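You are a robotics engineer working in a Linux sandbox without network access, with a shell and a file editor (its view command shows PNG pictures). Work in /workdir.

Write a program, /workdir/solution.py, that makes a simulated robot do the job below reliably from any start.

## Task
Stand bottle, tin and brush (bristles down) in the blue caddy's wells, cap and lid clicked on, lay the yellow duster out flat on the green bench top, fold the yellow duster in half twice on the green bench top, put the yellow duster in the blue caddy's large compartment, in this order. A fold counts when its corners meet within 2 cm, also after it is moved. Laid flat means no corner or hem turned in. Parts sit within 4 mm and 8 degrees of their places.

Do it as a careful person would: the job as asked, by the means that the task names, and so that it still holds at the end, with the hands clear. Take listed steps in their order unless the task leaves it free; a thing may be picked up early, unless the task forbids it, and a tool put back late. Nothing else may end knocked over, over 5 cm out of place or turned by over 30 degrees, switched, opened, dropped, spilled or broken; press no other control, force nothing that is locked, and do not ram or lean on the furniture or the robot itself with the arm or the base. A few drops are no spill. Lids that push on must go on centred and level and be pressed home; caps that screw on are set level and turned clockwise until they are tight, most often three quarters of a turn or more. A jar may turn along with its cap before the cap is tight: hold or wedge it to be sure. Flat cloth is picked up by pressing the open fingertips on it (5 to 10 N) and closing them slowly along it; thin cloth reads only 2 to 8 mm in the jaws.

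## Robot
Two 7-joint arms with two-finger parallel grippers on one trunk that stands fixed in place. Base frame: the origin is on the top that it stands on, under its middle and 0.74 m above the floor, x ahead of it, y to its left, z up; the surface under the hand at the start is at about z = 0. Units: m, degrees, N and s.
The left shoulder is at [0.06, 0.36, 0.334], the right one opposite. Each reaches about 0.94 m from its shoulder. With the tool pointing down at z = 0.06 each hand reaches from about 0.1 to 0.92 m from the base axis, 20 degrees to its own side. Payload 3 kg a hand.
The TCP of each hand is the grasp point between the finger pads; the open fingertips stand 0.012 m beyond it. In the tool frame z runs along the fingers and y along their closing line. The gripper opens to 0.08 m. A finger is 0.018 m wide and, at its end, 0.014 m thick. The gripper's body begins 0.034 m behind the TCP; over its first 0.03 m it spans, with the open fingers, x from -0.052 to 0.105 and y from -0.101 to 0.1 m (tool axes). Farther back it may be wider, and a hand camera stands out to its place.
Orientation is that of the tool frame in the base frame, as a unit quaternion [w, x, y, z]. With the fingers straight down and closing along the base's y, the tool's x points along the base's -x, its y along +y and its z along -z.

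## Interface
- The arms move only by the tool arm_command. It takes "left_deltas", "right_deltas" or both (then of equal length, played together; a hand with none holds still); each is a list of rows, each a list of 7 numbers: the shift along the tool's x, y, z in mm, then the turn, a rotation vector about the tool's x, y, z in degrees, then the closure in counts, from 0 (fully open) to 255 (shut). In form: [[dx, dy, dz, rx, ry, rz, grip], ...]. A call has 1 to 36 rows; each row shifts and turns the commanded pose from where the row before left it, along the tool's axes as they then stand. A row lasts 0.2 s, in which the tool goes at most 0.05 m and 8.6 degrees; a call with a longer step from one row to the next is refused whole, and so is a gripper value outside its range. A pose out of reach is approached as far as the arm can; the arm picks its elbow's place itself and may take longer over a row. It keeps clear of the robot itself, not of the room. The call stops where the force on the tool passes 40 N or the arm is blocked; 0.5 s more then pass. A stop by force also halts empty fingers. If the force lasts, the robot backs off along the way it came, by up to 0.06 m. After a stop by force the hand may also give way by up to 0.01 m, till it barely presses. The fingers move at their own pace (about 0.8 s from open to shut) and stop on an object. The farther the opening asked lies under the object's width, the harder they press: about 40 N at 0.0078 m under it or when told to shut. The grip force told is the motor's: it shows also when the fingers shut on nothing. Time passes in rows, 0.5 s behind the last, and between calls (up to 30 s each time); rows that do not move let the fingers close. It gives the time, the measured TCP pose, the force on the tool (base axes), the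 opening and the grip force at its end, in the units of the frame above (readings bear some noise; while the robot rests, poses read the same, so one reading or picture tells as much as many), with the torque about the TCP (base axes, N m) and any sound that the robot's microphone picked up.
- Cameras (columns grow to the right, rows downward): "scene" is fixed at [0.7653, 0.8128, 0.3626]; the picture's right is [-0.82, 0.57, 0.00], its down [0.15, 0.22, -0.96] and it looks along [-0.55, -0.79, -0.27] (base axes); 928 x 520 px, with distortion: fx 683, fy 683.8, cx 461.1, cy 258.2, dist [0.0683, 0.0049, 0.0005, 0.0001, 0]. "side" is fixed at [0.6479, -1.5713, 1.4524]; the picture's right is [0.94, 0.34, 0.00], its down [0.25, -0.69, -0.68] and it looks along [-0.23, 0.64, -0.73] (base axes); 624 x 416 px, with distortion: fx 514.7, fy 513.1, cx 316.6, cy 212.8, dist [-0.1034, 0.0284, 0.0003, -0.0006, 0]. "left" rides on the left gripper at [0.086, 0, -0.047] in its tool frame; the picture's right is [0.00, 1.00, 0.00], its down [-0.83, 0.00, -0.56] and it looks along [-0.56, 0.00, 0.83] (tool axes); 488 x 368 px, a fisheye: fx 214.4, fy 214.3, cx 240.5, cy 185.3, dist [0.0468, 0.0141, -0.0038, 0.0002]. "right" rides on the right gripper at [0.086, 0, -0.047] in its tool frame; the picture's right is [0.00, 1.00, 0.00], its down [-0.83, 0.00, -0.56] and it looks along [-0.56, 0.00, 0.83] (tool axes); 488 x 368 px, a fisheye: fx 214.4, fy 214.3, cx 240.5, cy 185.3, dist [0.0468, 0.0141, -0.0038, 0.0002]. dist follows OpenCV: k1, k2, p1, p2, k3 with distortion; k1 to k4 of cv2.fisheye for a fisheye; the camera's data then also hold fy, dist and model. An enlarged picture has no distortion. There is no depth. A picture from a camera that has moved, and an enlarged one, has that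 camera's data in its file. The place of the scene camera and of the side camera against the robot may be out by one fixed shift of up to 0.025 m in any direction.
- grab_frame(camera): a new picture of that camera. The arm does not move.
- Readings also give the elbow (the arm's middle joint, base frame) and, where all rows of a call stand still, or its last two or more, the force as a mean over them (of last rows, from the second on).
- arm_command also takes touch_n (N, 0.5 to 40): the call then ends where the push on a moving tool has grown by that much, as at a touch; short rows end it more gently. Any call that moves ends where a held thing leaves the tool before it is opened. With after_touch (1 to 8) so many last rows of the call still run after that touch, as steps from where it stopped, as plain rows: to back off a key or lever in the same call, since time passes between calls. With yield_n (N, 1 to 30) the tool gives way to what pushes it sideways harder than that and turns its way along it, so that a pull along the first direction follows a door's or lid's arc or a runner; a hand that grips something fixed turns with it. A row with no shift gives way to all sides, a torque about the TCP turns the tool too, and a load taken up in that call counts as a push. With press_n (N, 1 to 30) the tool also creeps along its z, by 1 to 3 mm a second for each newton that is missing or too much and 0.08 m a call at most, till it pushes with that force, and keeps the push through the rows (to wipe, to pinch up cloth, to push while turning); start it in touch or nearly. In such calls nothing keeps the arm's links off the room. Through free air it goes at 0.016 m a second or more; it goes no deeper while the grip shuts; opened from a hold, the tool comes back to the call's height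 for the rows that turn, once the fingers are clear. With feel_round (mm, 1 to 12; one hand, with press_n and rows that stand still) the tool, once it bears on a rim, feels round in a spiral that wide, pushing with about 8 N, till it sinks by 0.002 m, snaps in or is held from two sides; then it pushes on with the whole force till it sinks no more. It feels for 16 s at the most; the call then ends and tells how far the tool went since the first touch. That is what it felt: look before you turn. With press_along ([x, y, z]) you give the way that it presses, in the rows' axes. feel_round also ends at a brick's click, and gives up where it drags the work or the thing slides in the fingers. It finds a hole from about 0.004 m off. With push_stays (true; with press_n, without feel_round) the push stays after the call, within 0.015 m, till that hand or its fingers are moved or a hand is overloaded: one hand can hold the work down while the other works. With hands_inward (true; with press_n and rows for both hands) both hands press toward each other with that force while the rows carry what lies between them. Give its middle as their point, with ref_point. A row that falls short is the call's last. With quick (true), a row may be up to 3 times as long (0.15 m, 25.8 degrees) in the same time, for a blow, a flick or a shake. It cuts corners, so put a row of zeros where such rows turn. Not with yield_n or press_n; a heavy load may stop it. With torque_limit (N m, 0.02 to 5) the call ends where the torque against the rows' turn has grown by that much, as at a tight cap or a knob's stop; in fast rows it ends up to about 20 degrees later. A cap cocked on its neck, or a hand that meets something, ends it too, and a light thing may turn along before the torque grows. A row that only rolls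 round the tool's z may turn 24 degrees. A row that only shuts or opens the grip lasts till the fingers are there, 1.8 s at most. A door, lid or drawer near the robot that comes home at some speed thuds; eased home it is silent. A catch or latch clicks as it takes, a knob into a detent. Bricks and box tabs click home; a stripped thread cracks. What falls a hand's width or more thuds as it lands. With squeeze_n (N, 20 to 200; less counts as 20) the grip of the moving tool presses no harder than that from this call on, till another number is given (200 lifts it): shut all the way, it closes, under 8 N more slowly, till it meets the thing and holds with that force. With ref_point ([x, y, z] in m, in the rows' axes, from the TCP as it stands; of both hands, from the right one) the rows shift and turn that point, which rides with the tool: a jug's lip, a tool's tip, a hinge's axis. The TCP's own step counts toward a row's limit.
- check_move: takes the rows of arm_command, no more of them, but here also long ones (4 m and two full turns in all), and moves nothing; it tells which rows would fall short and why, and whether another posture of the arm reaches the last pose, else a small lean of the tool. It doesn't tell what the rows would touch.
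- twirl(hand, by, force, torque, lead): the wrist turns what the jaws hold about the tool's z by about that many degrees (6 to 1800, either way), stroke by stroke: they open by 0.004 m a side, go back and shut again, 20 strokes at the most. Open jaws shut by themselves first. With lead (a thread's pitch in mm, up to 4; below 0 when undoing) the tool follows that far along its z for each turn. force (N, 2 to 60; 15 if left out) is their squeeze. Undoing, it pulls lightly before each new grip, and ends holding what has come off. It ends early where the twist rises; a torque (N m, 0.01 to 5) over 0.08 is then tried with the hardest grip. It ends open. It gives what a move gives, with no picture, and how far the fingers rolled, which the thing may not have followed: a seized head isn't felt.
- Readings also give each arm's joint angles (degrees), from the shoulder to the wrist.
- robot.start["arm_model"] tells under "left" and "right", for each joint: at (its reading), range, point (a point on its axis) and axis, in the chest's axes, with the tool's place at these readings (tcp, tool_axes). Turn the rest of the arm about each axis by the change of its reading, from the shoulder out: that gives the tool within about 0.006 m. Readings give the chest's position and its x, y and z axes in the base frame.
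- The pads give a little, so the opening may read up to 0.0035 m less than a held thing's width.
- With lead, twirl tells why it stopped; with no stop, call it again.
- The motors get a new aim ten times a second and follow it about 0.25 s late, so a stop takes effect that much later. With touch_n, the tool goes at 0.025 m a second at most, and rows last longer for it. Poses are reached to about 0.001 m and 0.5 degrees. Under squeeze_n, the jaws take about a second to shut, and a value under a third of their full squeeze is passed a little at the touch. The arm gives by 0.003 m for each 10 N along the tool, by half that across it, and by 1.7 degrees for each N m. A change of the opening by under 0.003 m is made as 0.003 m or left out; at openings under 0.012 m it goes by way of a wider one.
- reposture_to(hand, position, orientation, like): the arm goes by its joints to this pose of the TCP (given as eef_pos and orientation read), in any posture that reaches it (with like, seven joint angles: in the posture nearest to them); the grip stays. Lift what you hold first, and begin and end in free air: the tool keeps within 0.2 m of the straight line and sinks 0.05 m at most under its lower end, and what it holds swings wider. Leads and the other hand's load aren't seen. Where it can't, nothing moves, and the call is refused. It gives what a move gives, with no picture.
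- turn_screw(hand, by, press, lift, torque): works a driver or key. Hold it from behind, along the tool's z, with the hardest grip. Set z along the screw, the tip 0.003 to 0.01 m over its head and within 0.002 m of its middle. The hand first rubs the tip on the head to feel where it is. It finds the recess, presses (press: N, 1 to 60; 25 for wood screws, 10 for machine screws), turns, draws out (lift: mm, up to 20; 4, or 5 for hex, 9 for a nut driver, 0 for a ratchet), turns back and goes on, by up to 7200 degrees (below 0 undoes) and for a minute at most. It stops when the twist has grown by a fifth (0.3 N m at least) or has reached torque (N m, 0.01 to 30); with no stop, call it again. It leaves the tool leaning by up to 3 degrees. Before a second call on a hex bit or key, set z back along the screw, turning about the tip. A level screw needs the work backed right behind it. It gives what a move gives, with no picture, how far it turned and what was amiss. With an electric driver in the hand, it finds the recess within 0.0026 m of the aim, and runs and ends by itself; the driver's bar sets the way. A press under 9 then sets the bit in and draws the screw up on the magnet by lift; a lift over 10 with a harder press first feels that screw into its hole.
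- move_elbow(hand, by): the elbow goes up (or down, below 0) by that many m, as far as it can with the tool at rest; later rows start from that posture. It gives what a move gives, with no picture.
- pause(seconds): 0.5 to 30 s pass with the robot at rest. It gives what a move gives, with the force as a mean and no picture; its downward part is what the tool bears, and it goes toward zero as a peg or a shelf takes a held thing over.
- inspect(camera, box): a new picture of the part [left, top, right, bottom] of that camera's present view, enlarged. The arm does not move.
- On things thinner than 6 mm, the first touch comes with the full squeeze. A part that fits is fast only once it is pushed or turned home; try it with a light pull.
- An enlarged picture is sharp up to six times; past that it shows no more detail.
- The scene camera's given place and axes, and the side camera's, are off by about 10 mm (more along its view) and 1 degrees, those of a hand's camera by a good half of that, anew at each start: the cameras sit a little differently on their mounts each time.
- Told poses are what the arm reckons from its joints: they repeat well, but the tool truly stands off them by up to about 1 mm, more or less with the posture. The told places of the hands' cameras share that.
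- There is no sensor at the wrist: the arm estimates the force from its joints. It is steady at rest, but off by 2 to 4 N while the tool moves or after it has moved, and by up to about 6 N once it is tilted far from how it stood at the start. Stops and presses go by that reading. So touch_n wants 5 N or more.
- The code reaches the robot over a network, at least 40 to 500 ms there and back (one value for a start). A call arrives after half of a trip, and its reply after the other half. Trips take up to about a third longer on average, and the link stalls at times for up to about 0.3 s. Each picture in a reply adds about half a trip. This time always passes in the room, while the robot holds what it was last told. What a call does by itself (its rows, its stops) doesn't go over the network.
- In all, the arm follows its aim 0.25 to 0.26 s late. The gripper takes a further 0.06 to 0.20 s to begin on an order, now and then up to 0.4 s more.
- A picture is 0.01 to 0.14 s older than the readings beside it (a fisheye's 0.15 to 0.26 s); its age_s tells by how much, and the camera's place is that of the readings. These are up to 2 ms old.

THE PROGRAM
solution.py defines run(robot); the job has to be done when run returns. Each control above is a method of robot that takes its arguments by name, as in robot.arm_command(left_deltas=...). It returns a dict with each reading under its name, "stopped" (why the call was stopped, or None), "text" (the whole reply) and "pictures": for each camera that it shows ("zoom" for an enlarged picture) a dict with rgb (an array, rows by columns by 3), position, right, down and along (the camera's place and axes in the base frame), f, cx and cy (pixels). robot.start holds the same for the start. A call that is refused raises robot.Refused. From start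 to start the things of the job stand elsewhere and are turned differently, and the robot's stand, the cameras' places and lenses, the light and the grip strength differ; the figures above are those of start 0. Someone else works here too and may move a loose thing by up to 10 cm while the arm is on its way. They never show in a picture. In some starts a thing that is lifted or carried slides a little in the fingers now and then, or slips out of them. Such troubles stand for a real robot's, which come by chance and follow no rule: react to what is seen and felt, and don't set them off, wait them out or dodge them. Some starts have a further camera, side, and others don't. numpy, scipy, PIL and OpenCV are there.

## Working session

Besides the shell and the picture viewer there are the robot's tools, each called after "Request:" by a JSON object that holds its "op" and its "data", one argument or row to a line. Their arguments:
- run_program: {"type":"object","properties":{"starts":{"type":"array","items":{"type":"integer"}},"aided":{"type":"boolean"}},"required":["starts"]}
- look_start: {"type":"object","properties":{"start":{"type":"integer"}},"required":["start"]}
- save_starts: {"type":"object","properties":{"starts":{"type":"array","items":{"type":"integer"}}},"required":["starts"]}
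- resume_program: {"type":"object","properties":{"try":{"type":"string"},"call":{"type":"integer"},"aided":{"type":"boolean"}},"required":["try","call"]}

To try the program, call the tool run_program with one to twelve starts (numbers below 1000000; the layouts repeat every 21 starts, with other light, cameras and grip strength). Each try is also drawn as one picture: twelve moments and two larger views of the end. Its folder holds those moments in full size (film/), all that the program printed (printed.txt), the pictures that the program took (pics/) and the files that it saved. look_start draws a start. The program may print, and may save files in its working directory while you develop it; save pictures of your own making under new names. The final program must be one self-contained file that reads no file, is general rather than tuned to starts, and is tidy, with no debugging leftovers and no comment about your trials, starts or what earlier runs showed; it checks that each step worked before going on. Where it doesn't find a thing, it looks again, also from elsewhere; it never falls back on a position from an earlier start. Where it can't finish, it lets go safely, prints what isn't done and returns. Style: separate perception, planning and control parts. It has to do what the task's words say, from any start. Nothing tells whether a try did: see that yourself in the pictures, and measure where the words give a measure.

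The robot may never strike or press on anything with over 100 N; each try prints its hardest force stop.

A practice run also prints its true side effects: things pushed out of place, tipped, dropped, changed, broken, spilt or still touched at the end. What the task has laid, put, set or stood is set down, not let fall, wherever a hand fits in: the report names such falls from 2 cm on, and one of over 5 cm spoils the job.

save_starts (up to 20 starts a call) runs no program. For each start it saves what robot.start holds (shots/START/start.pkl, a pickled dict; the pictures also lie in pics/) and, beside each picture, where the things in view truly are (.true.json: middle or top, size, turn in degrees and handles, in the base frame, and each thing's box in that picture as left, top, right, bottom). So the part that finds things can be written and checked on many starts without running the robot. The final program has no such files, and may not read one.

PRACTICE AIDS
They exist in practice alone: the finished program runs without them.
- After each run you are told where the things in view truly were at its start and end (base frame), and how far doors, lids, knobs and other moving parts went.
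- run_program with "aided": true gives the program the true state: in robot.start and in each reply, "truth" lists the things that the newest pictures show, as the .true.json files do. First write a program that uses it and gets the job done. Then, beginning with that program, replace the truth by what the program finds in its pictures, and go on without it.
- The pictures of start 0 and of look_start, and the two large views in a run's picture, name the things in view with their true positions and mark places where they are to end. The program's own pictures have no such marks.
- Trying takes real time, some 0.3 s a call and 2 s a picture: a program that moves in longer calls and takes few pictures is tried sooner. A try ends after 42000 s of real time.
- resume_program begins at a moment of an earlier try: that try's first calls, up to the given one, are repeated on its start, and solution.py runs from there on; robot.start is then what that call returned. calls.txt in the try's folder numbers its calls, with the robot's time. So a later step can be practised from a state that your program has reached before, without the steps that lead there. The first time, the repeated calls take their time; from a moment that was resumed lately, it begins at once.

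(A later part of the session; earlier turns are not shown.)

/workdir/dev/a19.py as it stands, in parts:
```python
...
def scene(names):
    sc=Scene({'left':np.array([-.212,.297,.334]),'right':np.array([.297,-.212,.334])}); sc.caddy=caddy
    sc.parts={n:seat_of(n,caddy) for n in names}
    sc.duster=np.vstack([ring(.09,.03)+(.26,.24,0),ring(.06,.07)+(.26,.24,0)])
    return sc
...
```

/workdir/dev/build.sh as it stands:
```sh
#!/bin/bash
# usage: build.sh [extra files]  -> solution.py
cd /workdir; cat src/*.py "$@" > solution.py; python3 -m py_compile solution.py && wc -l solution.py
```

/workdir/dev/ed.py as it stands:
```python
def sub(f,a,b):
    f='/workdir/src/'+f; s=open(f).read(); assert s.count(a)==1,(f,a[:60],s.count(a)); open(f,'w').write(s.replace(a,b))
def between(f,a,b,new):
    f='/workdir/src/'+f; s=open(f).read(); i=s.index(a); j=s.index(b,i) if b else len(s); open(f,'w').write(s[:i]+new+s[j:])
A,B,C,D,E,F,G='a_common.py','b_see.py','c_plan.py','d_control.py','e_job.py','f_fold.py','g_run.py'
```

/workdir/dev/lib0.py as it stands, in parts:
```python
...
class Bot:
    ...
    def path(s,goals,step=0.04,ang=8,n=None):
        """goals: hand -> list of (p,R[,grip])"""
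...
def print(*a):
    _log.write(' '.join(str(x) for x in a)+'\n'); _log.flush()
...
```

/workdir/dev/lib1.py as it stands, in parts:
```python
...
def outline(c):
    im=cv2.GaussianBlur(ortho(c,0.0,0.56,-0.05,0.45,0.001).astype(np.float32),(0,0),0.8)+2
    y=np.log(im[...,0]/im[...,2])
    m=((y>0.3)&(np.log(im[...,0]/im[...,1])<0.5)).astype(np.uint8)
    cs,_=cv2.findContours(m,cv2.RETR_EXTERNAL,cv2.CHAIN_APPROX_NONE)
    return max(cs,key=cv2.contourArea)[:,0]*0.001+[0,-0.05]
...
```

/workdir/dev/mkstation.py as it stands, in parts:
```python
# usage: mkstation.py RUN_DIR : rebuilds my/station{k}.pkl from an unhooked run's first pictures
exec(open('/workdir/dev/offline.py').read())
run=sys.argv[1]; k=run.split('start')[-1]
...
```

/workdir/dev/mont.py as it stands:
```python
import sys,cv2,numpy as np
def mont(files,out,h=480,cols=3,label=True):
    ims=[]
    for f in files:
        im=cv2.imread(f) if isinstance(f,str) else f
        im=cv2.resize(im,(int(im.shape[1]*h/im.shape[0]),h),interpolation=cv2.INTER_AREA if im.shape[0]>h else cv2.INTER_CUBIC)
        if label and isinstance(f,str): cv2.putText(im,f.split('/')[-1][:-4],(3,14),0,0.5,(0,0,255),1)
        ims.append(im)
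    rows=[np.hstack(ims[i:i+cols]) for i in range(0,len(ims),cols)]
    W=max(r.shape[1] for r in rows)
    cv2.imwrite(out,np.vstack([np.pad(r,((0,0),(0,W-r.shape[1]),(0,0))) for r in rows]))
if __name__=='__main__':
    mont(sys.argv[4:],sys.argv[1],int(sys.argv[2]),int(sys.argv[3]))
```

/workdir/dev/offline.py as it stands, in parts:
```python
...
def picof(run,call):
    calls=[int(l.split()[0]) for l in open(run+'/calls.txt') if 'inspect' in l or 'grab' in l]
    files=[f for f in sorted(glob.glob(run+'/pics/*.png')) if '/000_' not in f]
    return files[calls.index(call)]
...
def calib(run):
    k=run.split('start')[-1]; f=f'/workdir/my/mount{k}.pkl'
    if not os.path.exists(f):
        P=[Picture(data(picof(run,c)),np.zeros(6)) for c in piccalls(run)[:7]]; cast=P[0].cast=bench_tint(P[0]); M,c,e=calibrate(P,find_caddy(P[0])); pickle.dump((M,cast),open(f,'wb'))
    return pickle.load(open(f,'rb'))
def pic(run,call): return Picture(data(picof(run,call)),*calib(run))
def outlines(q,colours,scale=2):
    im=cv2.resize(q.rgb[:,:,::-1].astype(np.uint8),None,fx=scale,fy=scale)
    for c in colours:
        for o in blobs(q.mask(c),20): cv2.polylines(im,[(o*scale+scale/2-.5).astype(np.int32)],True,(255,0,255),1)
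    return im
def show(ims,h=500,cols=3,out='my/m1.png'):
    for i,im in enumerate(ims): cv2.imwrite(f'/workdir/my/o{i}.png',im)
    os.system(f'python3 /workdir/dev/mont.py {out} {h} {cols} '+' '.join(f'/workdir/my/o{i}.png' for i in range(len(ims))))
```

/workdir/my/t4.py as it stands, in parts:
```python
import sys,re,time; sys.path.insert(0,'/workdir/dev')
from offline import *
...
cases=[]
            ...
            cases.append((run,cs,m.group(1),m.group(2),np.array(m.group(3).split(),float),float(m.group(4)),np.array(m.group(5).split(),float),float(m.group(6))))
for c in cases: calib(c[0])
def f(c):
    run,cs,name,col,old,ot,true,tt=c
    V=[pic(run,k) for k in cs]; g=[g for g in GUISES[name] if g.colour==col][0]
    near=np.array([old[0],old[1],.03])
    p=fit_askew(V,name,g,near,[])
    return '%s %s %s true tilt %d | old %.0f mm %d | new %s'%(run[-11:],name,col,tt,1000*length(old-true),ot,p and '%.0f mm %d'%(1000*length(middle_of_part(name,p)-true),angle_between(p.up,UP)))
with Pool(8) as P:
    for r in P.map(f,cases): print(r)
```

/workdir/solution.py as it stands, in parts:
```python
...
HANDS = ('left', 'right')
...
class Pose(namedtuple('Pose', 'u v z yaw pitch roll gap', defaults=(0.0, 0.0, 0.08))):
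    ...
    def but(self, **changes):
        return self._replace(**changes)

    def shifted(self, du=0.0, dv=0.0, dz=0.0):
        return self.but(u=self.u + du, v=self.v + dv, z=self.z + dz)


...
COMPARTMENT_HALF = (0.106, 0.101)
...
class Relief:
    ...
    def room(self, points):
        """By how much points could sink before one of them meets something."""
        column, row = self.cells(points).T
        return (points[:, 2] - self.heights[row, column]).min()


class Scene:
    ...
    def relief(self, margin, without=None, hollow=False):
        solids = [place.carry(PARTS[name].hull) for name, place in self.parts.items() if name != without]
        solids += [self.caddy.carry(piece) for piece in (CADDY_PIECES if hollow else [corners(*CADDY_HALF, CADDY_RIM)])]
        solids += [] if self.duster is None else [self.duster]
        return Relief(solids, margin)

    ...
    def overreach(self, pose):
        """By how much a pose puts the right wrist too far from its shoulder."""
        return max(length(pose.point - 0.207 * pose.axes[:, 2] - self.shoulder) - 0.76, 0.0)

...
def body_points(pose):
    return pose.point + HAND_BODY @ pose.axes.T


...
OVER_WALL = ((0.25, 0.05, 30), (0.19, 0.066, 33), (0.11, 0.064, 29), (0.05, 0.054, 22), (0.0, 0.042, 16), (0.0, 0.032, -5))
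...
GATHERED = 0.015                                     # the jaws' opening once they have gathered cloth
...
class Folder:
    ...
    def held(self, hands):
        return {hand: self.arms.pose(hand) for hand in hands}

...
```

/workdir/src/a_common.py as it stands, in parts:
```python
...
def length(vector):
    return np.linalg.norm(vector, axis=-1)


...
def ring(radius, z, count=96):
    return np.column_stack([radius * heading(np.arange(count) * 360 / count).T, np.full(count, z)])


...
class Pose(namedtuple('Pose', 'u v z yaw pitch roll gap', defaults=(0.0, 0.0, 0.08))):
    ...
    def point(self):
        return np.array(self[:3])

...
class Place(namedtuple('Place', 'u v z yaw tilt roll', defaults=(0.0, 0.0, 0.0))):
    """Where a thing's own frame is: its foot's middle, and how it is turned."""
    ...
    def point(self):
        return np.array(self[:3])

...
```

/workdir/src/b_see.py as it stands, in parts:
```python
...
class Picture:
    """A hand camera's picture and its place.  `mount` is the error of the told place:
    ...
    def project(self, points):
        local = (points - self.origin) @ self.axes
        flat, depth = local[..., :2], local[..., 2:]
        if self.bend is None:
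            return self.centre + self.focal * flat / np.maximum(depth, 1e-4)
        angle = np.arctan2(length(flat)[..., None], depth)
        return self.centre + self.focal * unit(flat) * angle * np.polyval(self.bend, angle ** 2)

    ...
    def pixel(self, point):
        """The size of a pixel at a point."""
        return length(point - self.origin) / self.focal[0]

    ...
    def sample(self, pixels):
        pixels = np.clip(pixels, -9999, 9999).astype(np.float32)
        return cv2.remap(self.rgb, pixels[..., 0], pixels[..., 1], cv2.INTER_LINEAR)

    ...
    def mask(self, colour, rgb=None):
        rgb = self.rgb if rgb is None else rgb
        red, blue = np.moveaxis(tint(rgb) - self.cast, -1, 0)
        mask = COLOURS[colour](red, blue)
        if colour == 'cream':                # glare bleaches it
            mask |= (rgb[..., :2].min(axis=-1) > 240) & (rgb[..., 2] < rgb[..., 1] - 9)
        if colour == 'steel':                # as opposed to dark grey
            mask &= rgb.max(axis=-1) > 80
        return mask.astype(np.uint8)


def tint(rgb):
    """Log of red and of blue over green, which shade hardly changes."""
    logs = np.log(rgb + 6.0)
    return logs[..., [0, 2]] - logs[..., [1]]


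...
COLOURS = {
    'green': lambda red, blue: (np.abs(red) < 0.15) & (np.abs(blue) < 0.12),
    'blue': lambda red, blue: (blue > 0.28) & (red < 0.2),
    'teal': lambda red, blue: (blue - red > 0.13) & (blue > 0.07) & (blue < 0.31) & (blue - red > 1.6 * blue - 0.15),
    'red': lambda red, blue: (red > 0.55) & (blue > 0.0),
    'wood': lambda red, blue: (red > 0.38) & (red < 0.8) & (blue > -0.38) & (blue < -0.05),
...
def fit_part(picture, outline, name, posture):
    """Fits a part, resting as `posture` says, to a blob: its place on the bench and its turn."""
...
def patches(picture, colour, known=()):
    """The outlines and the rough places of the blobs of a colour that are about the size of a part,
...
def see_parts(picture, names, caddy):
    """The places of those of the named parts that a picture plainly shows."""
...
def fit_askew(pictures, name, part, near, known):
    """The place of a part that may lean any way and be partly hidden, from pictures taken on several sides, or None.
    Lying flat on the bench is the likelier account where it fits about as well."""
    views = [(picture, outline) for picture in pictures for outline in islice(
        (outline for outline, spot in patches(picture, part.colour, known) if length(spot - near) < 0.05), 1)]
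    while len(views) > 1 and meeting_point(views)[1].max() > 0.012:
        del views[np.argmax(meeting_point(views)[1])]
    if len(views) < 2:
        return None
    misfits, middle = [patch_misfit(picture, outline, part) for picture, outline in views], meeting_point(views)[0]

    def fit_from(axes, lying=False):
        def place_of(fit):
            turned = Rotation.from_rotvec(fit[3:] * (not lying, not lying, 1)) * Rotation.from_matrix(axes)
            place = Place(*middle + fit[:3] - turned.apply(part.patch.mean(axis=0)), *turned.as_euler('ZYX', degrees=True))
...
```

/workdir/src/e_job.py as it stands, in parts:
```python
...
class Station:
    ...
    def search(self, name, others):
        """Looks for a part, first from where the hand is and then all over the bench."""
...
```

```bash
cd /workdir && python3 - <<'E'
s=open('dev/offline.py').read()
s=s.replace("sorted(glob.glob(run+'/pics/*.png'))","sorted(glob.glob(run+'/pics/*.png'),key=lambda f:int(os.path.basename(f).split('_')[0]))")
open('dev/offline.py','w').write(s)
E
sed -i 's/^for c in cases: calib(c\[0\])/cases=[c for c in cases if "start51" in c[0] or "110_start57" in c[0]]\nfor c in cases: calib(c[0])/' my/t4.py; timeout 570 python3 my/t4.py 2>&1 | grep -v -i warn | cut -c1-100; cat > my/t5.py <<'E'
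exec(open('/workdir/my/t4.py').read().split('def f(c)')[0])
ims=[]
for c in [cases[3],cases[5],cases[10],cases[15]]:
    ims+=[outlines(pic(c[0],k),[c[3]],1) for k in c[1]]
show(ims,200,8)
E
python3 my/t5.py
```

```text
110_start51 tin steel true tilt 90 | old 342 mm 133 | new None
110_start51 tin steel true tilt 90 | old 8 mm 101 | new 3 mm 90
110_start51 tin steel true tilt 90 | old 3 mm 92 | new 3 mm 90
110_start51 tin cream true tilt 90 | old 17 mm 61 | new 17 mm 60
110_start51 tin steel true tilt 90 | old 317 mm 54 | new None
110_start51 tin cream true tilt 90 | old 34 mm 84 | new 34 mm 84
110_start51 tin cream true tilt 90 | old 34 mm 85 | new 34 mm 84
110_start51 tin cream true tilt 90 | old 34 mm 84 | new 34 mm 84
110_start51 tin steel true tilt 91 | old 331 mm 53 | new 274 mm 89
110_start51 tin steel true tilt 91 | old 587 mm 134 | new None
110_start51 brush wood true tilt 90 | old 17 mm 108 | new 1 mm 90
110_start51 brush wood true tilt 90 | old 2 mm 75 | new 1 mm 89
110_start51 brush wood true tilt 90 | old 18 mm 114 | new 2 mm 89
110_start51 brush wood true tilt 90 | old 16 mm 104 | new 1 mm 89
110_start51 brush wood true tilt 90 | old 1 mm 74 | new 1 mm 74
110_start57 tin cream true tilt 0 | old 30 mm 166 | new 30 mm 166
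110_start57 lid red true tilt 0 | old 2 mm 1 | new 2 mm 1
```

View /workdir/my/m1.png

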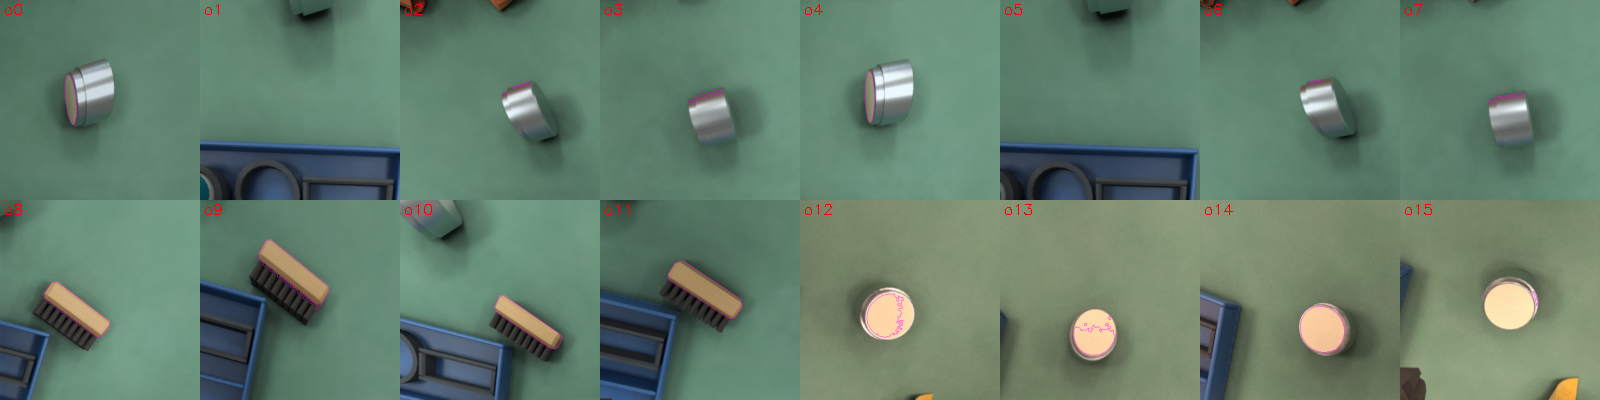

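```bash
cd /workdir/dev && cat > /tmp/e1.py <<'E'
import sys; sys.path.insert(0,'/workdir/dev')
from ed import *
sub(B,"""    views = [(picture, outline) for picture in pictures for outline in islice(
        (outline for outline, spot in patches(picture, part.colour, known) if length(spot - near) < 0.05), 1)]
""","""    views = [(picture, outline) for picture in pictures for outline in islice(
        (outline for outline, spot in patches(picture, part.colour, known) if length(spot - near) < 0.05
         and cv2.contourArea(outline.astype(np.float32)) * picture.pixel(spot) ** 2 > 0.00015), 1)]
""")
E
python3 /tmp/e1.py; cd /workdir; sed -i 's/^cases=\[c for c in cases if "start51".*//; s/    p=fit_askew(V,name,g,near,\[\])/    p=next(filter(None,(fit_askew(V,name,g,near,[]) for g in GUISES[name])),None)/; s/for r in P.map(f,cases): print(r)/for r in P.map(f,cases):\n        if not re.search(r"new [012] mm",r): print(r)/' my/t4.py; timeout 570 python3 my/t4.py 2>&1 | grep -v -i warn | cut -c1-100; cat > my/t5.py <<'E'
exec(open('/workdir/my/t4.py').read().split('def f(c)')[0])
for c in cases:
  if c[2]=='tin' and c[7]==0:
    for k in c[1]:
        q=pic(c[0],k); rgb=q.sample(q.project(ring(.01,.034,8)+c[6]*[1,1,0])[None])[0]
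        print(c[0][-2:],rgb.mean(axis=0).round(),(tint(rgb)-q.cast).mean(axis=0).round(3),q.mask('cream',rgb[None]).mean())
E
python3 my/t5.py
```

```text
107_start64 tin steel true tilt 90 | old 4 mm 91 | new 4 mm 90
107_start72 brush wood true tilt 90 | old 108 mm 73 | new None
110_start51 tin steel true tilt 90 | old 342 mm 133 | new None
110_start51 tin steel true tilt 90 | old 8 mm 101 | new 3 mm 90
110_start51 tin steel true tilt 90 | old 3 mm 92 | new 3 mm 90
110_start51 tin steel true tilt 90 | old 317 mm 54 | new None
110_start51 tin steel true tilt 91 | old 331 mm 53 | new None
110_start51 tin steel true tilt 91 | old 587 mm 134 | new None
110_start55 cap teal true tilt 0 | old 3 mm 18 | new 3 mm 18
110_start57 tin cream true tilt 0 | old 30 mm 166 | new 30 mm 166
72 [254. 235. 190.] [ 0.306 -0.002] 1.0
72 [255. 237. 190.] [ 0.301 -0.005] 1.0
72 [234. 213. 170.] [ 0.323 -0.01 ] 1.0
72 [215. 196. 156.] [ 0.324 -0.013] 1.0
50 [211. 201. 168.] [ 0.323 -0.006] 1.0
50 [230. 220. 183.] [ 0.323 -0.008] 1.0
50 [195. 185. 153.] [ 0.327 -0.011] 1.0
50 [199. 189. 157.] [ 0.328 -0.011] 1.0
55 [246. 224. 183.] [ 0.318 -0.009] 1.0
55 [234. 213. 174.] [ 0.321 -0.01 ] 1.0
55 [226. 204. 167.] [ 0.33  -0.009] 1.0
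55 [198. 178. 145.] [ 0.329 -0.012] 1.0
57 [254. 216. 170.] [ 0.269 -0.008] 0.875
57 [254. 217. 170.] [ 0.266 -0.012] 0.5
57 [248. 201. 157.] [ 0.316 -0.014] 1.0
57 [254. 230. 180.] [ 0.212 -0.012] 0.0
```

```bash
cd /workdir/dev && cat > /tmp/e1.py <<'E'
import sys; sys.path.insert(0,'/workdir/dev')
from ed import *
sub(B,"""        if colour == 'cream':                # glare bleaches it
""","""        if colour == 'cream':                # glare clips its red, and then bleaches it
            mask |= (rgb[..., 0] > 250) & COLOURS[colour](np.maximum(red, 0.3), blue)
""")
E
python3 /tmp/e1.py; cd /workdir; cat > my/t6.py <<'E'
import sys,re,time; sys.path.insert(0,'/workdir/dev')
from offline import *
from multiprocessing import Pool
al=[]
for log in sorted(glob.glob('/workdir/runs/110*/log.txt')+glob.glob('/workdir/runs/107*/log.txt')):
    run=os.path.dirname(log); L=open(log).read().split('\n'); calib(run); n=0
    for i,l in enumerate(L):
        m=re.search(r'see_parts.*tin:\(([^)]*)\)',l)
        if m and 'inspect' in L[i-1] and n<8:
            n+=1; al.append((run,int(L[i-1].split('#')[1].split()[0]),Place(*[float(x) for x in m.group(1).split(',')])))
def f(c):
    run,k,pl=c; cad=Place(*pickle.load(open('/workdir/my/station%s.pkl'%run[-2:],'rb'))[2])
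    p=see_parts(pic(run,k),['tin'],cad).get('tin')
    return run[-2:],k,p and round(1000*length(p.point-pl.point),1)
with Pool(8) as P: R=P.map(f,al)
print(len(R),[r for r in R if r[2] is None or r[2]>.5])
run='/workdir/runs/110_start57'
exec(open('/workdir/my/t4.py').read().split('def f(c)')[0])
for c in cases:
    if '110_start57' in c[0] and c[2]=='tin': print([see_parts(pic(c[0],k),['tin'],Place(.62,.24,0)) for k in c[1]],c[6])
E
timeout 570 python3 my/t6.py 2>&1 | sed 's/np.float64//g' | cut -c1-900
```

```text
190 [('61', 140, (14.8)), ('51', 420, None), ('55', 14, (4.7)), ('55', 37, (5.8))]
[{'tin': Place(u=(0.4149799758430461), v=(0.0840323301884714), z=0.0, yaw=0, tilt=0.0, roll=0.0)}, {'tin': Place(u=(0.4153291244606982), v=(0.08445707363652183), z=0.0, yaw=0, tilt=0.0, roll=0.0)}, {'tin': Place(u=(0.4151526472053054), v=(0.08386809575969251), z=0.0, yaw=0, tilt=0.0, roll=0.0)}, {'tin': Place(u=(0.4152001755173941), v=(0.08430523702733213), z=0.0, yaw=0, tilt=0.0, roll=0.0)}] [0.4158 0.0834 0.017 ]
```

```bash
cd /workdir && cat > my/t7.py <<'E'
exec(open('/workdir/my/t6.py').read().split('with Pool')[0])
ims=[]
for run,k,pl in al:
    if (run[-2:],k) in (('55',14),('55',37),('61',140),('51',420)):
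        q=pic(run,k); cad=Place(*pickle.load(open('/workdir/my/station%s.pkl'%run[-2:],'rb'))[2])
        p=see_parts(q,['tin'],cad).get('tin'); print(run[-2:],k,np.array(pl),p and np.array(p))
        ims.append(outlines(q,['cream'],1))
show(ims,300,4)
E
python3 my/t7.py
```

```text
61 140 [0.6317 0.1379 0.004  0.     0.     0.    ] [ 0.6329  0.1333  0.018  -0.0388  0.      0.    ]
51 420 [ 0.5798 -0.0268  0.024  15.8968 90.      0.    ] None
55 14 [-0.06    0.2183  0.008   0.      0.      0.    ] [-0.0554  0.2176  0.008   0.      0.      0.    ]
55 37 [-0.0604  0.2178  0.008   0.      0.      0.    ] [-0.0546  0.2171  0.008   0.      0.      0.    ]
```

View /workdir/my/m1.png

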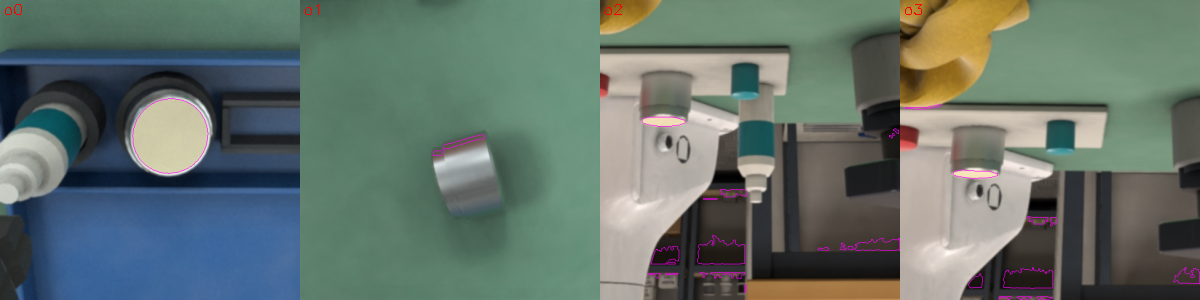

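```bash
cd /workdir && cat > my/t7.py <<'E'
exec(open('/workdir/my/t6.py').read().split('with Pool')[0])
newmask=Picture.mask
def oldmask(self,colour,rgb=None):
    rgb = self.rgb if rgb is None else rgb
    red, blue = np.moveaxis(tint(rgb) - self.cast, -1, 0)
    mask = COLOURS[colour](red, blue)
    if colour == 'cream': mask |= (rgb[..., :2].min(axis=-1) > 240) & (rgb[..., 2] < rgb[..., 1] - 9)
    return mask.astype(np.uint8)
for run,k,pl in al:
    if abs(pl.u-.632)<.01 and abs(pl.v-.137)<.01 and pl.z<.02:
        q=pic(run,k); out=[]
        for m in (oldmask,newmask):
            Picture.mask=m
            o=[o for o,s in patches(q,'cream') if length(s[:2]-pl.point[:2])<.03][0]
            out.append(['%.2f'%(1000*fit_part(q,o,'tin',Place(0,0,z)).misfit) for z in (.004,.018)])
        if float(out[1][0])>.5*float(out[1][1]) or float(out[0][0])>.5*float(out[0][1]): print(run[-11:],k,pl.z,out)
E
python3 my/t7.py; grep -B6 -A3 "#140 inspect" runs/107_start61/log.txt | cut -c1-140
```

```text
107_start61 140 0.004 [['1.27', '1.04'], ['1.27', '1.04']]
  #134 inspect
  #135 t134.4 w462 r [0.6174 0.2671 0.177 ] [91.1 19.9 -0.1] F [ 2. -1. -1.] gap 0.0798 gf 0 q [  3  25  13 106 -17  68 -22]
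  #136 inspect
  #137 t136.2 w466 r [0.5381 0.186  0.1761] [91.1 19.9 -0.1] F [ 1.  0. -1.] gap 0.0798 gf 0 q [  2   9  15 130 -14  60 -20]
  #138 inspect
  #139 t138.0 w471 r [0.6185 0.1071 0.177 ] [91.  19.9 -0.2] F [ 2. -1. -2.] gap 0.0798 gf 0 q [ -4   6   9 135 -17  56 -30]
  #140 inspect
   = see_parts [] {tin:(0.6317, 0.1379, 0.0040, 0, 0.0000, 0.0000)}
   = see_parts [] {tin:(0.6338, 0.1362, 0.0040, 0, 0.0000, 0.0000)}
   = see_parts [] {tin:(0.6293, 0.1372, 0.0180, 0.9043, 0.0000, 0.0000)}
```

```bash
cd /workdir && cat src/f_fold.py src/g_run.py; bash dev/build.sh; python3 -m pyflakes solution.py 2>&1 | head; awk 'length>130' solution.py | wc -l; python3 - <<'E'
import ast,re
s=open('/workdir/solution.py').read(); t=ast.parse(s)
names=set()
for n in ast.walk(t):
    if isinstance(n,(ast.FunctionDef,ast.ClassDef)): names.add(n.name)
for n in t.body:
    if isinstance(n,ast.Assign):
        for x in ast.walk(n.targets[0]):
            if isinstance(x,ast.Name): names.add(x.id)
print([n for n in names if len(re.findall(r'\b'+n+r'\b',s))<2])
print(re.findall(r'open\(|pickle|truth|log\(',s))
E
```

```text
class Folder:
    """Lays the duster out, folds it twice and puts it in the caddy."""
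    ASIDE = Pose(0.10, 0.54, 0.22, -35)

    def __init__(self, station):
        self.station, self.arms, self.eye, self.scene = station, station.arms, station.eye, station.scene
        self.lays = plan_lays(self.scene.caddy)
        self.picture, self.outline, self.led = None, None, np.zeros(2)

    # ---- looking

    def stand_back(self, near):
        """Takes the left hand aside and the right hand's camera over a point."""
        low = {hand: pose.shifted(*-0.03 * heading(pose.yaw)).but(z=0.16) for hand, pose in self.held(HANDS).items() if pose.z < 0.11}
        if low:
            self.arms.move(low, FAST)
        if length(self.arms.pose('left').point - self.ASIDE.point) > 0.01:
            self.arms.swing_out('left', self.ASIDE, 10)
        self.station.travel(self.eye.over(*near, 0.40, min(135, self.scene.easy_yaw(np.append(near, 0)))))

    def look(self, z=0.002, near=None):
        """Sights the duster from above.  Returns the four sides that fit it best."""
        if near is None:
            near = self.lays.spot if self.outline is None else middle_of(self.outline)
        for attempt in range(3):
            self.stand_back(near)
            pictures = chain([self.eye.look()], self.station.lookouts())
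            self.outline = next((outline for outline in (duster_outline(picture, z) for picture in pictures)
                                 if outline is not None), None)
            if self.outline is None:
                break
            middle = middle_of(self.outline)
            if length(middle - near) < 0.10 or attempt == 2:
                self.picture = self.eye.zoom(np.append(middle, z), length(self.outline - middle).max() + 0.015)
                close = duster_outline(self.picture, z)
                self.outline = self.outline if close is None else close
                return fit_quad(self.outline)
            near = middle
        raise Stuck('the duster was not found')

    # ---- the moves that the steps are made of

    def approach(self, grips):
        """Brings the hands over their grips, each from its own side.  The upper arms stay untwisted, in which
        posture forces are read best, unless the left elbow has to swing out to make room."""
        close = len(grips) == 2 and length(grips['left'].point - grips['right'].point) < 0.2
        return all(self.arms.swing_out(hand, grips[hand].shifted(*-0.04 * heading(grips[hand].yaw)).but(z=0.14), elbow)
                   for hand, elbow in (('right', 0), ('left', 45 if close else 5)) if hand in grips
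                   ) and self.arms.move({hand: grip.but(z=0.06) for hand, grip in grips.items()}, BRISK, rest=2)

    def take(self, grips, force=7, sweep=(0.0, 0.0), holds=(0.0,)):
        """Pinches the duster, if it still lies where it was seen; where that fails the hands are drawn clear again."""
        ready = grips is not None and self.approach(grips) and not duster_is_gone(self.eye.look(), self.outline)
        for _ in range(3 if ready else 0):
            if self.arms.move(grips, GENTLE) and self.arms.gather(list(grips), force, sweep):
                return self.arms.clamp(list(grips), sweep, holds) or self.let_go(list(grips))
            self.let_go(list(grips))
        return False

    def held(self, hands):
        return {hand: self.arms.pose(hand) for hand in hands}

    def let_go(self, hands):
        """Opens the jaws a little and draws the hands back along their fingers."""
        poses = {hand: self.arms.pose(hand).but(gap=max(self.arms.gap(hand), 0.034)) for hand in hands}
        self.arms.move({hand: [pose, pose.shifted(*-0.045 * pose.axes[:, 2])] for hand, pose in poses.items()}, GENTLE)
        return False

    def lay_down(self, hands, spacing, lay):
        """Hangs the held cloth, lays it along the bench and lets go.  False if it slipped on the way."""
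        up, down = laying_paths(self.held(hands), spacing, lay)
        rising, sinking = (BRISK, STEADY) if lay.profile is WHOLE else (STEADY, GENTLE)
        whole = self.arms.carry(up, rising, rest=2) and (self.arms.carry(down, sinking) or all(
            length(self.arms.pose(hand).point - path[-1].point) < 0.03 for hand, path in down.items()))
        if not whole:
            self.set_down(hands)
        whole = whole and self.arms.bear(hands)
        self.let_go(hands)
        self.led = heading(lay.way)
        return whole

    def set_down(self, hands):
        """Lowers whatever the hands still hold, drawing it out across the middle of the work space."""
        poses = self.held(hands)
        middle, spot = np.mean([pose.point for pose in poses.values()], axis=0), self.lays.spot
        shift = spot + (0, min(0.4 * middle[2], 0.12) * np.sign(spot[1] - middle[1])) - middle[:2]
        self.arms.move({hand: pose.shifted(*shift).but(z=0.03) for hand, pose in poses.items()}, STEADY)

    def slide(self, strokes):
        """Presses shut fingertips on the cloth and shifts each by its stroke."""
        paths = {}
        if self.approach({hand: tip for hand, (tip, _) in strokes.items()}):
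            for hand, (tip, stroke) in strokes.items():
                drawn = [tip.shifted(*share * stroke, -0.0042) for share in (0, 0, 0.25, 0.5, 0.75, 1, 1)]
                landing = [tip.shifted(dz=dz) for dz in (0.006, 0.002, 0.0, -0.0015, -0.003)]
                paths[hand] = [*landing, *drawn, drawn[-1].but(z=0.04)]
            self.arms.move(paths, STEADY)

    # ---- the steps

    def spread(self, lay, misses):
        """Hangs the duster by two corners and lays it down; after a miss, by other corners."""
        options = list(spreading_grips(self.scene, self.outline, self.led))
        grips, spacing = options[misses % len(options)]
        return self.take(grips) and self.lay_down(list(grips), spacing, lay)

    def lay_out(self):
        """Spreads the duster till it lies flat and square.  Returns its sides."""
        spreads, misses, strokes = 0, 0, 1
        for _ in range(18):
            quad = self.look()
            handy = lies_handy(quad, self.lays.spot)
            if handy and strokes == 0 and is_spread(quad):
                self.slide(smoothing_strokes(self.scene, quad, self.led))
                strokes += 1
            elif handy and is_flat(quad) and (abs(skew(quad)) < 0.008 or strokes > 2):
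                return quad
            elif handy and is_flat(quad, 0.003) and strokes < 3:
                self.slide(squaring_strokes(self.scene, quad))
                strokes += 1
            elif self.spread(self.lays.spreads[spreads % 2], misses // 2):
                spreads, misses, strokes = spreads + 1, 0, 0
            else:
                misses += 1
        raise Stuck('the duster could not be laid flat')

    def fold_once(self, quad):
        """Lifts the duster by the middles of two hems, so that it hangs in half, and lays it down."""
        return self.take(crease_grips(self.scene, quad, self.lays.fold.way)) and self.lay_down(HANDS, None, self.lays.fold)

    def fold_again(self):
        """Carries one end of the once folded duster over to the other."""
        for _ in range(3):
            quad = self.look(0.004)
            if not is_folded(quad, 1):
                break
            near, far = np.array(side_toward(quad, 0)), np.array(side_toward(quad, 180)[::-1])
            along = unit((far - near).sum(axis=0))
            if not self.take(end_grips(self.scene, self.outline, near, along), 9, sweep=along, holds=(FOUR_LAYERS, 0.0)):
                continue
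            held, far_end = self.held(HANDS), strip_end(self.outline, far, along)
            if not self.lift_end(held, folding_paths(held, far_end), along):
                continue
            outline = duster_outline(self.eye.zoom(np.append(far.mean(axis=0), 0.003), 0.11), 0.003)
            paths = folding_paths(held, far_end if outline is None else strip_end(outline, far, along))
            whole = self.arms.carry({hand: path[-2:] for hand, path in paths.items()}, STEADY)
            self.arms.move({hand: ironing_path(pose, along) for hand, pose in self.held(HANDS).items()}, GENTLE)
            return whole
        return False

    def lift_end(self, held, paths, along):
        """Takes the gathered end most of the way over, or lays it back if a layer stays behind."""
        lifted = self.arms.carry({hand: path[:2] for hand, path in paths.items()}, GENTLE, rest=2)
        behind = paths['right'][1].point[:2] - 0.03 * along
        if lifted and not cloth_lies_at(self.eye.look(), behind, 0.012):
            if self.arms.carry({hand: path[2:-2] for hand, path in paths.items()}, STEADY, rest=2):
                return True
        self.arms.carry({hand: pose.shifted(*-0.01 * along).but(z=0.025) for hand, pose in held.items()}, GENTLE)
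        self.arms.move({hand: ironing_path(pose, -along) for hand, pose in self.held(HANDS).items()}, GENTLE)
        return False

    def stow(self):
        """Draws the twice folded duster into the caddy by its last crease."""
        quad = self.look(0.009)
        for attempt in range(4):
            self.station.update_caddy(self.eye.look())
            neat = is_folded(quad, 2) and stagger(self.picture, self.outline, quad) < (0.021 if attempt else 0.016)
            if in_compartment(self.outline, self.scene.caddy):
                return neat
            if not (neat or attempt and is_folded(quad, 2, 0.01)):
                break
            grips, inward = bundle_grip(self.scene, self.outline, quad)
            if self.take(grips, 8, sweep=inward, holds=(EIGHT_LAYERS, FOUR_LAYERS)):
                self.arms.carry({'right': stowing_path(self.arms.pose('right'), self.scene.caddy)}, GENTLE)
                self.let_go(['right'])
                quad = self.look(0.012, self.scene.caddy.carry([*COMPARTMENT, 0])[:2])
            else:
                quad = self.look(0.009)
        return False

    def put_away(self):
        for _ in range(5):
            if self.fold_once(self.lay_out()) and self.fold_again() and self.stow():
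                return
        raise Stuck('the duster could not be folded and put in the caddy')


def run(robot):
    station = Station(robot)
    undone = [f'put the {name} in its place' for name in PARTS] + ['lay out, fold and stow the duster']
    try:
        station.get_ready()
        packer = Packer(station)
        for name in PARTS:
            packer.pack(name)
            del undone[0]
        Folder(station).put_away()
    except Exception as reason:
        station.clear_hands()
        print(f'Stopped, since {reason}. Not done: {"; ".join(undone)}.')
1895 solution.py
python3.13: No module named pyflakes
6
[]
['log(', 'log(']
```

```bash
cd /workdir && awk 'length>128 {print FILENAME": "$0}' src/*.py
```

```text
src/c_plan.py:         return turning + sum(5e3 * scene.overreach(pose) - 1e5 * min(0.0, relief.room(body_points(pose)) - 0.009) for pose in poses)
src/c_plan.py: HALVED = ((0.245, 0.17), (0.235, 0.156), (0.165, 0.137), (0.115, 0.124), (0.08, 0.104), (0.045, 0.07), (0.02, 0.035), (0.0, 0.027))
src/c_plan.py:     return (np.abs(inside).max(axis=0) < np.add(COMPARTMENT_HALF, 0.005)).all() and inside[:, 0].min() > 0.005 - COMPARTMENT_HALF[0]
src/c_plan.py:     rest = [Pose(*(end - short * way), z, yaw, 5, roll, held.gap) for short, z, roll in OVER_WALL if short < max(to_go - 0.01, 0.01)]
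src/c_plan.py:                                  np.interp(done, (0, 0.5), (up[hand][0].z, lay.profile[0][1])), pose.yaw + done * (yaw - pose.yaw),
src/d_control.py:         paths = {hand: [pose] * 2 + [pose.but(gap=gap).shifted(*(pose.gap - gap) / 2 * np.array(sweep)).shifted(0.0003 * (i % 2))
src/f_fold.py:         low = {hand: pose.shifted(*-0.03 * heading(pose.yaw)).but(z=0.16) for hand, pose in self.held(HANDS).items() if pose.z < 0.11}
```

```bash
cd /workdir/dev && cat > /tmp/e1.py <<'E'
import sys; sys.path.insert(0,'/workdir/dev')
from ed import *
sub(C,"""        return turning + sum(5e3 * scene.overreach(pose) - 1e5 * min(0.0, relief.room(body_points(pose)) - 0.009) for pose in poses)""",
"""        return turning + sum(5e3 * scene.overreach(each) + 1e5 * max(0.009 - relief.room(body_points(each)), 0.0)
                             for each in poses)""")
sub(C,"""(0.115, 0.124), (0.08, 0.104), (0.045""","""(0.115, 0.124),
          (0.08, 0.104), (0.045""")
sub(C,"""    return (np.abs(inside).max(axis=0) < np.add(COMPARTMENT_HALF, 0.005)).all() and inside[:, 0].min() > 0.005 - COMPARTMENT_HALF[0]""",
"""    return ((np.abs(inside).max(axis=0) < np.add(COMPARTMENT_HALF, 0.005)).all()
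            and inside[:, 0].min() > 0.005 - COMPARTMENT_HALF[0])""")
sub(C,"""roll, held.gap) for short, z, roll in OVER_WALL""","""roll, held.gap)
            for short, z, roll in OVER_WALL""")
sub(C,"""lay.profile[0][1])), pose.yaw + done""","""lay.profile[0][1])),
                                 pose.yaw + done""")
sub(D,"""        paths = {hand: [pose] * 2 + [pose.but(gap=gap).shifted(*(pose.gap - gap) / 2 * np.array(sweep)).shifted(0.0003 * (i % 2))
                                     for i, gap in enumerate(np.linspace(pose.gap, GATHERED, count))]
                 for hand, pose in poses.items()}
""","""        paths = {hand: [pose] * 2 + [
            pose.but(gap=gap).shifted(*(pose.gap - gap) / 2 * np.array(sweep)).shifted(0.0003 * (i % 2))
            for i, gap in enumerate(np.linspace(pose.gap, GATHERED, count))] for hand, pose in poses.items()}
""")
sub(F,""".but(z=0.16) for hand, pose in self.held(HANDS).items() if pose.z < 0.11}""",""".but(z=0.16)
               for hand, pose in self.held(HANDS).items() if pose.z < 0.11}""")
E
python3 /tmp/e1.py; cd /workdir; bash dev/build.sh; cp solution.py my/clean_111.py; cp -r src src_bak_111; grep -n -B3 -E "^# ====" solution.py | grep -v "====" | tr '\n' '|' | cut -c1-900; cat dev/ends.py
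```

```text
1901 solution.py
12-from scipy.spatial.transform import Rotation|13-|14-|16-# Geometry and the shapes of things|--|176-            or place.upright and length((place.point - seat_of(name, caddy).point)[:2]) < 0.012)|177-|178-|180-# Perception|--|697-    """Whether the duster covers much of a spot on the bench."""|698-    spot = np.vstack([ring(share * radius, 0.002, 16) for share in (0.3, 0.7, 1.0)]) + np.append(point, 0)|699-    return picture.mask('yellow', picture.sample(picture.project(spot)[None])).mean() > 0.3|701-# Planning|--|1205-    return up, down|1206-|1207-|1209-# Control|--|1382-        return Picture(self.robot.inspect(camera='right', box=box)['pictures']['zoom'], self.mount, self.cast)|1383-|1384-|1386-# The job|
import sys,re,numpy as np
for line in sys.stdin:
    k,c=line.split(' ',1); C=np.array(eval(c))*1000; D=C[:,None]-C[None]
    print(k,'2D %.0f 3D %.0f'%(np.linalg.norm(D[...,:2],axis=2).max(),np.linalg.norm(D,axis=2).max()),'rel',((C-C.mean(0))@np.array([[.7071,.7071,0],[-.7071,.7071,0],[0,0,1]])).T.round().astype(int).tolist())
```

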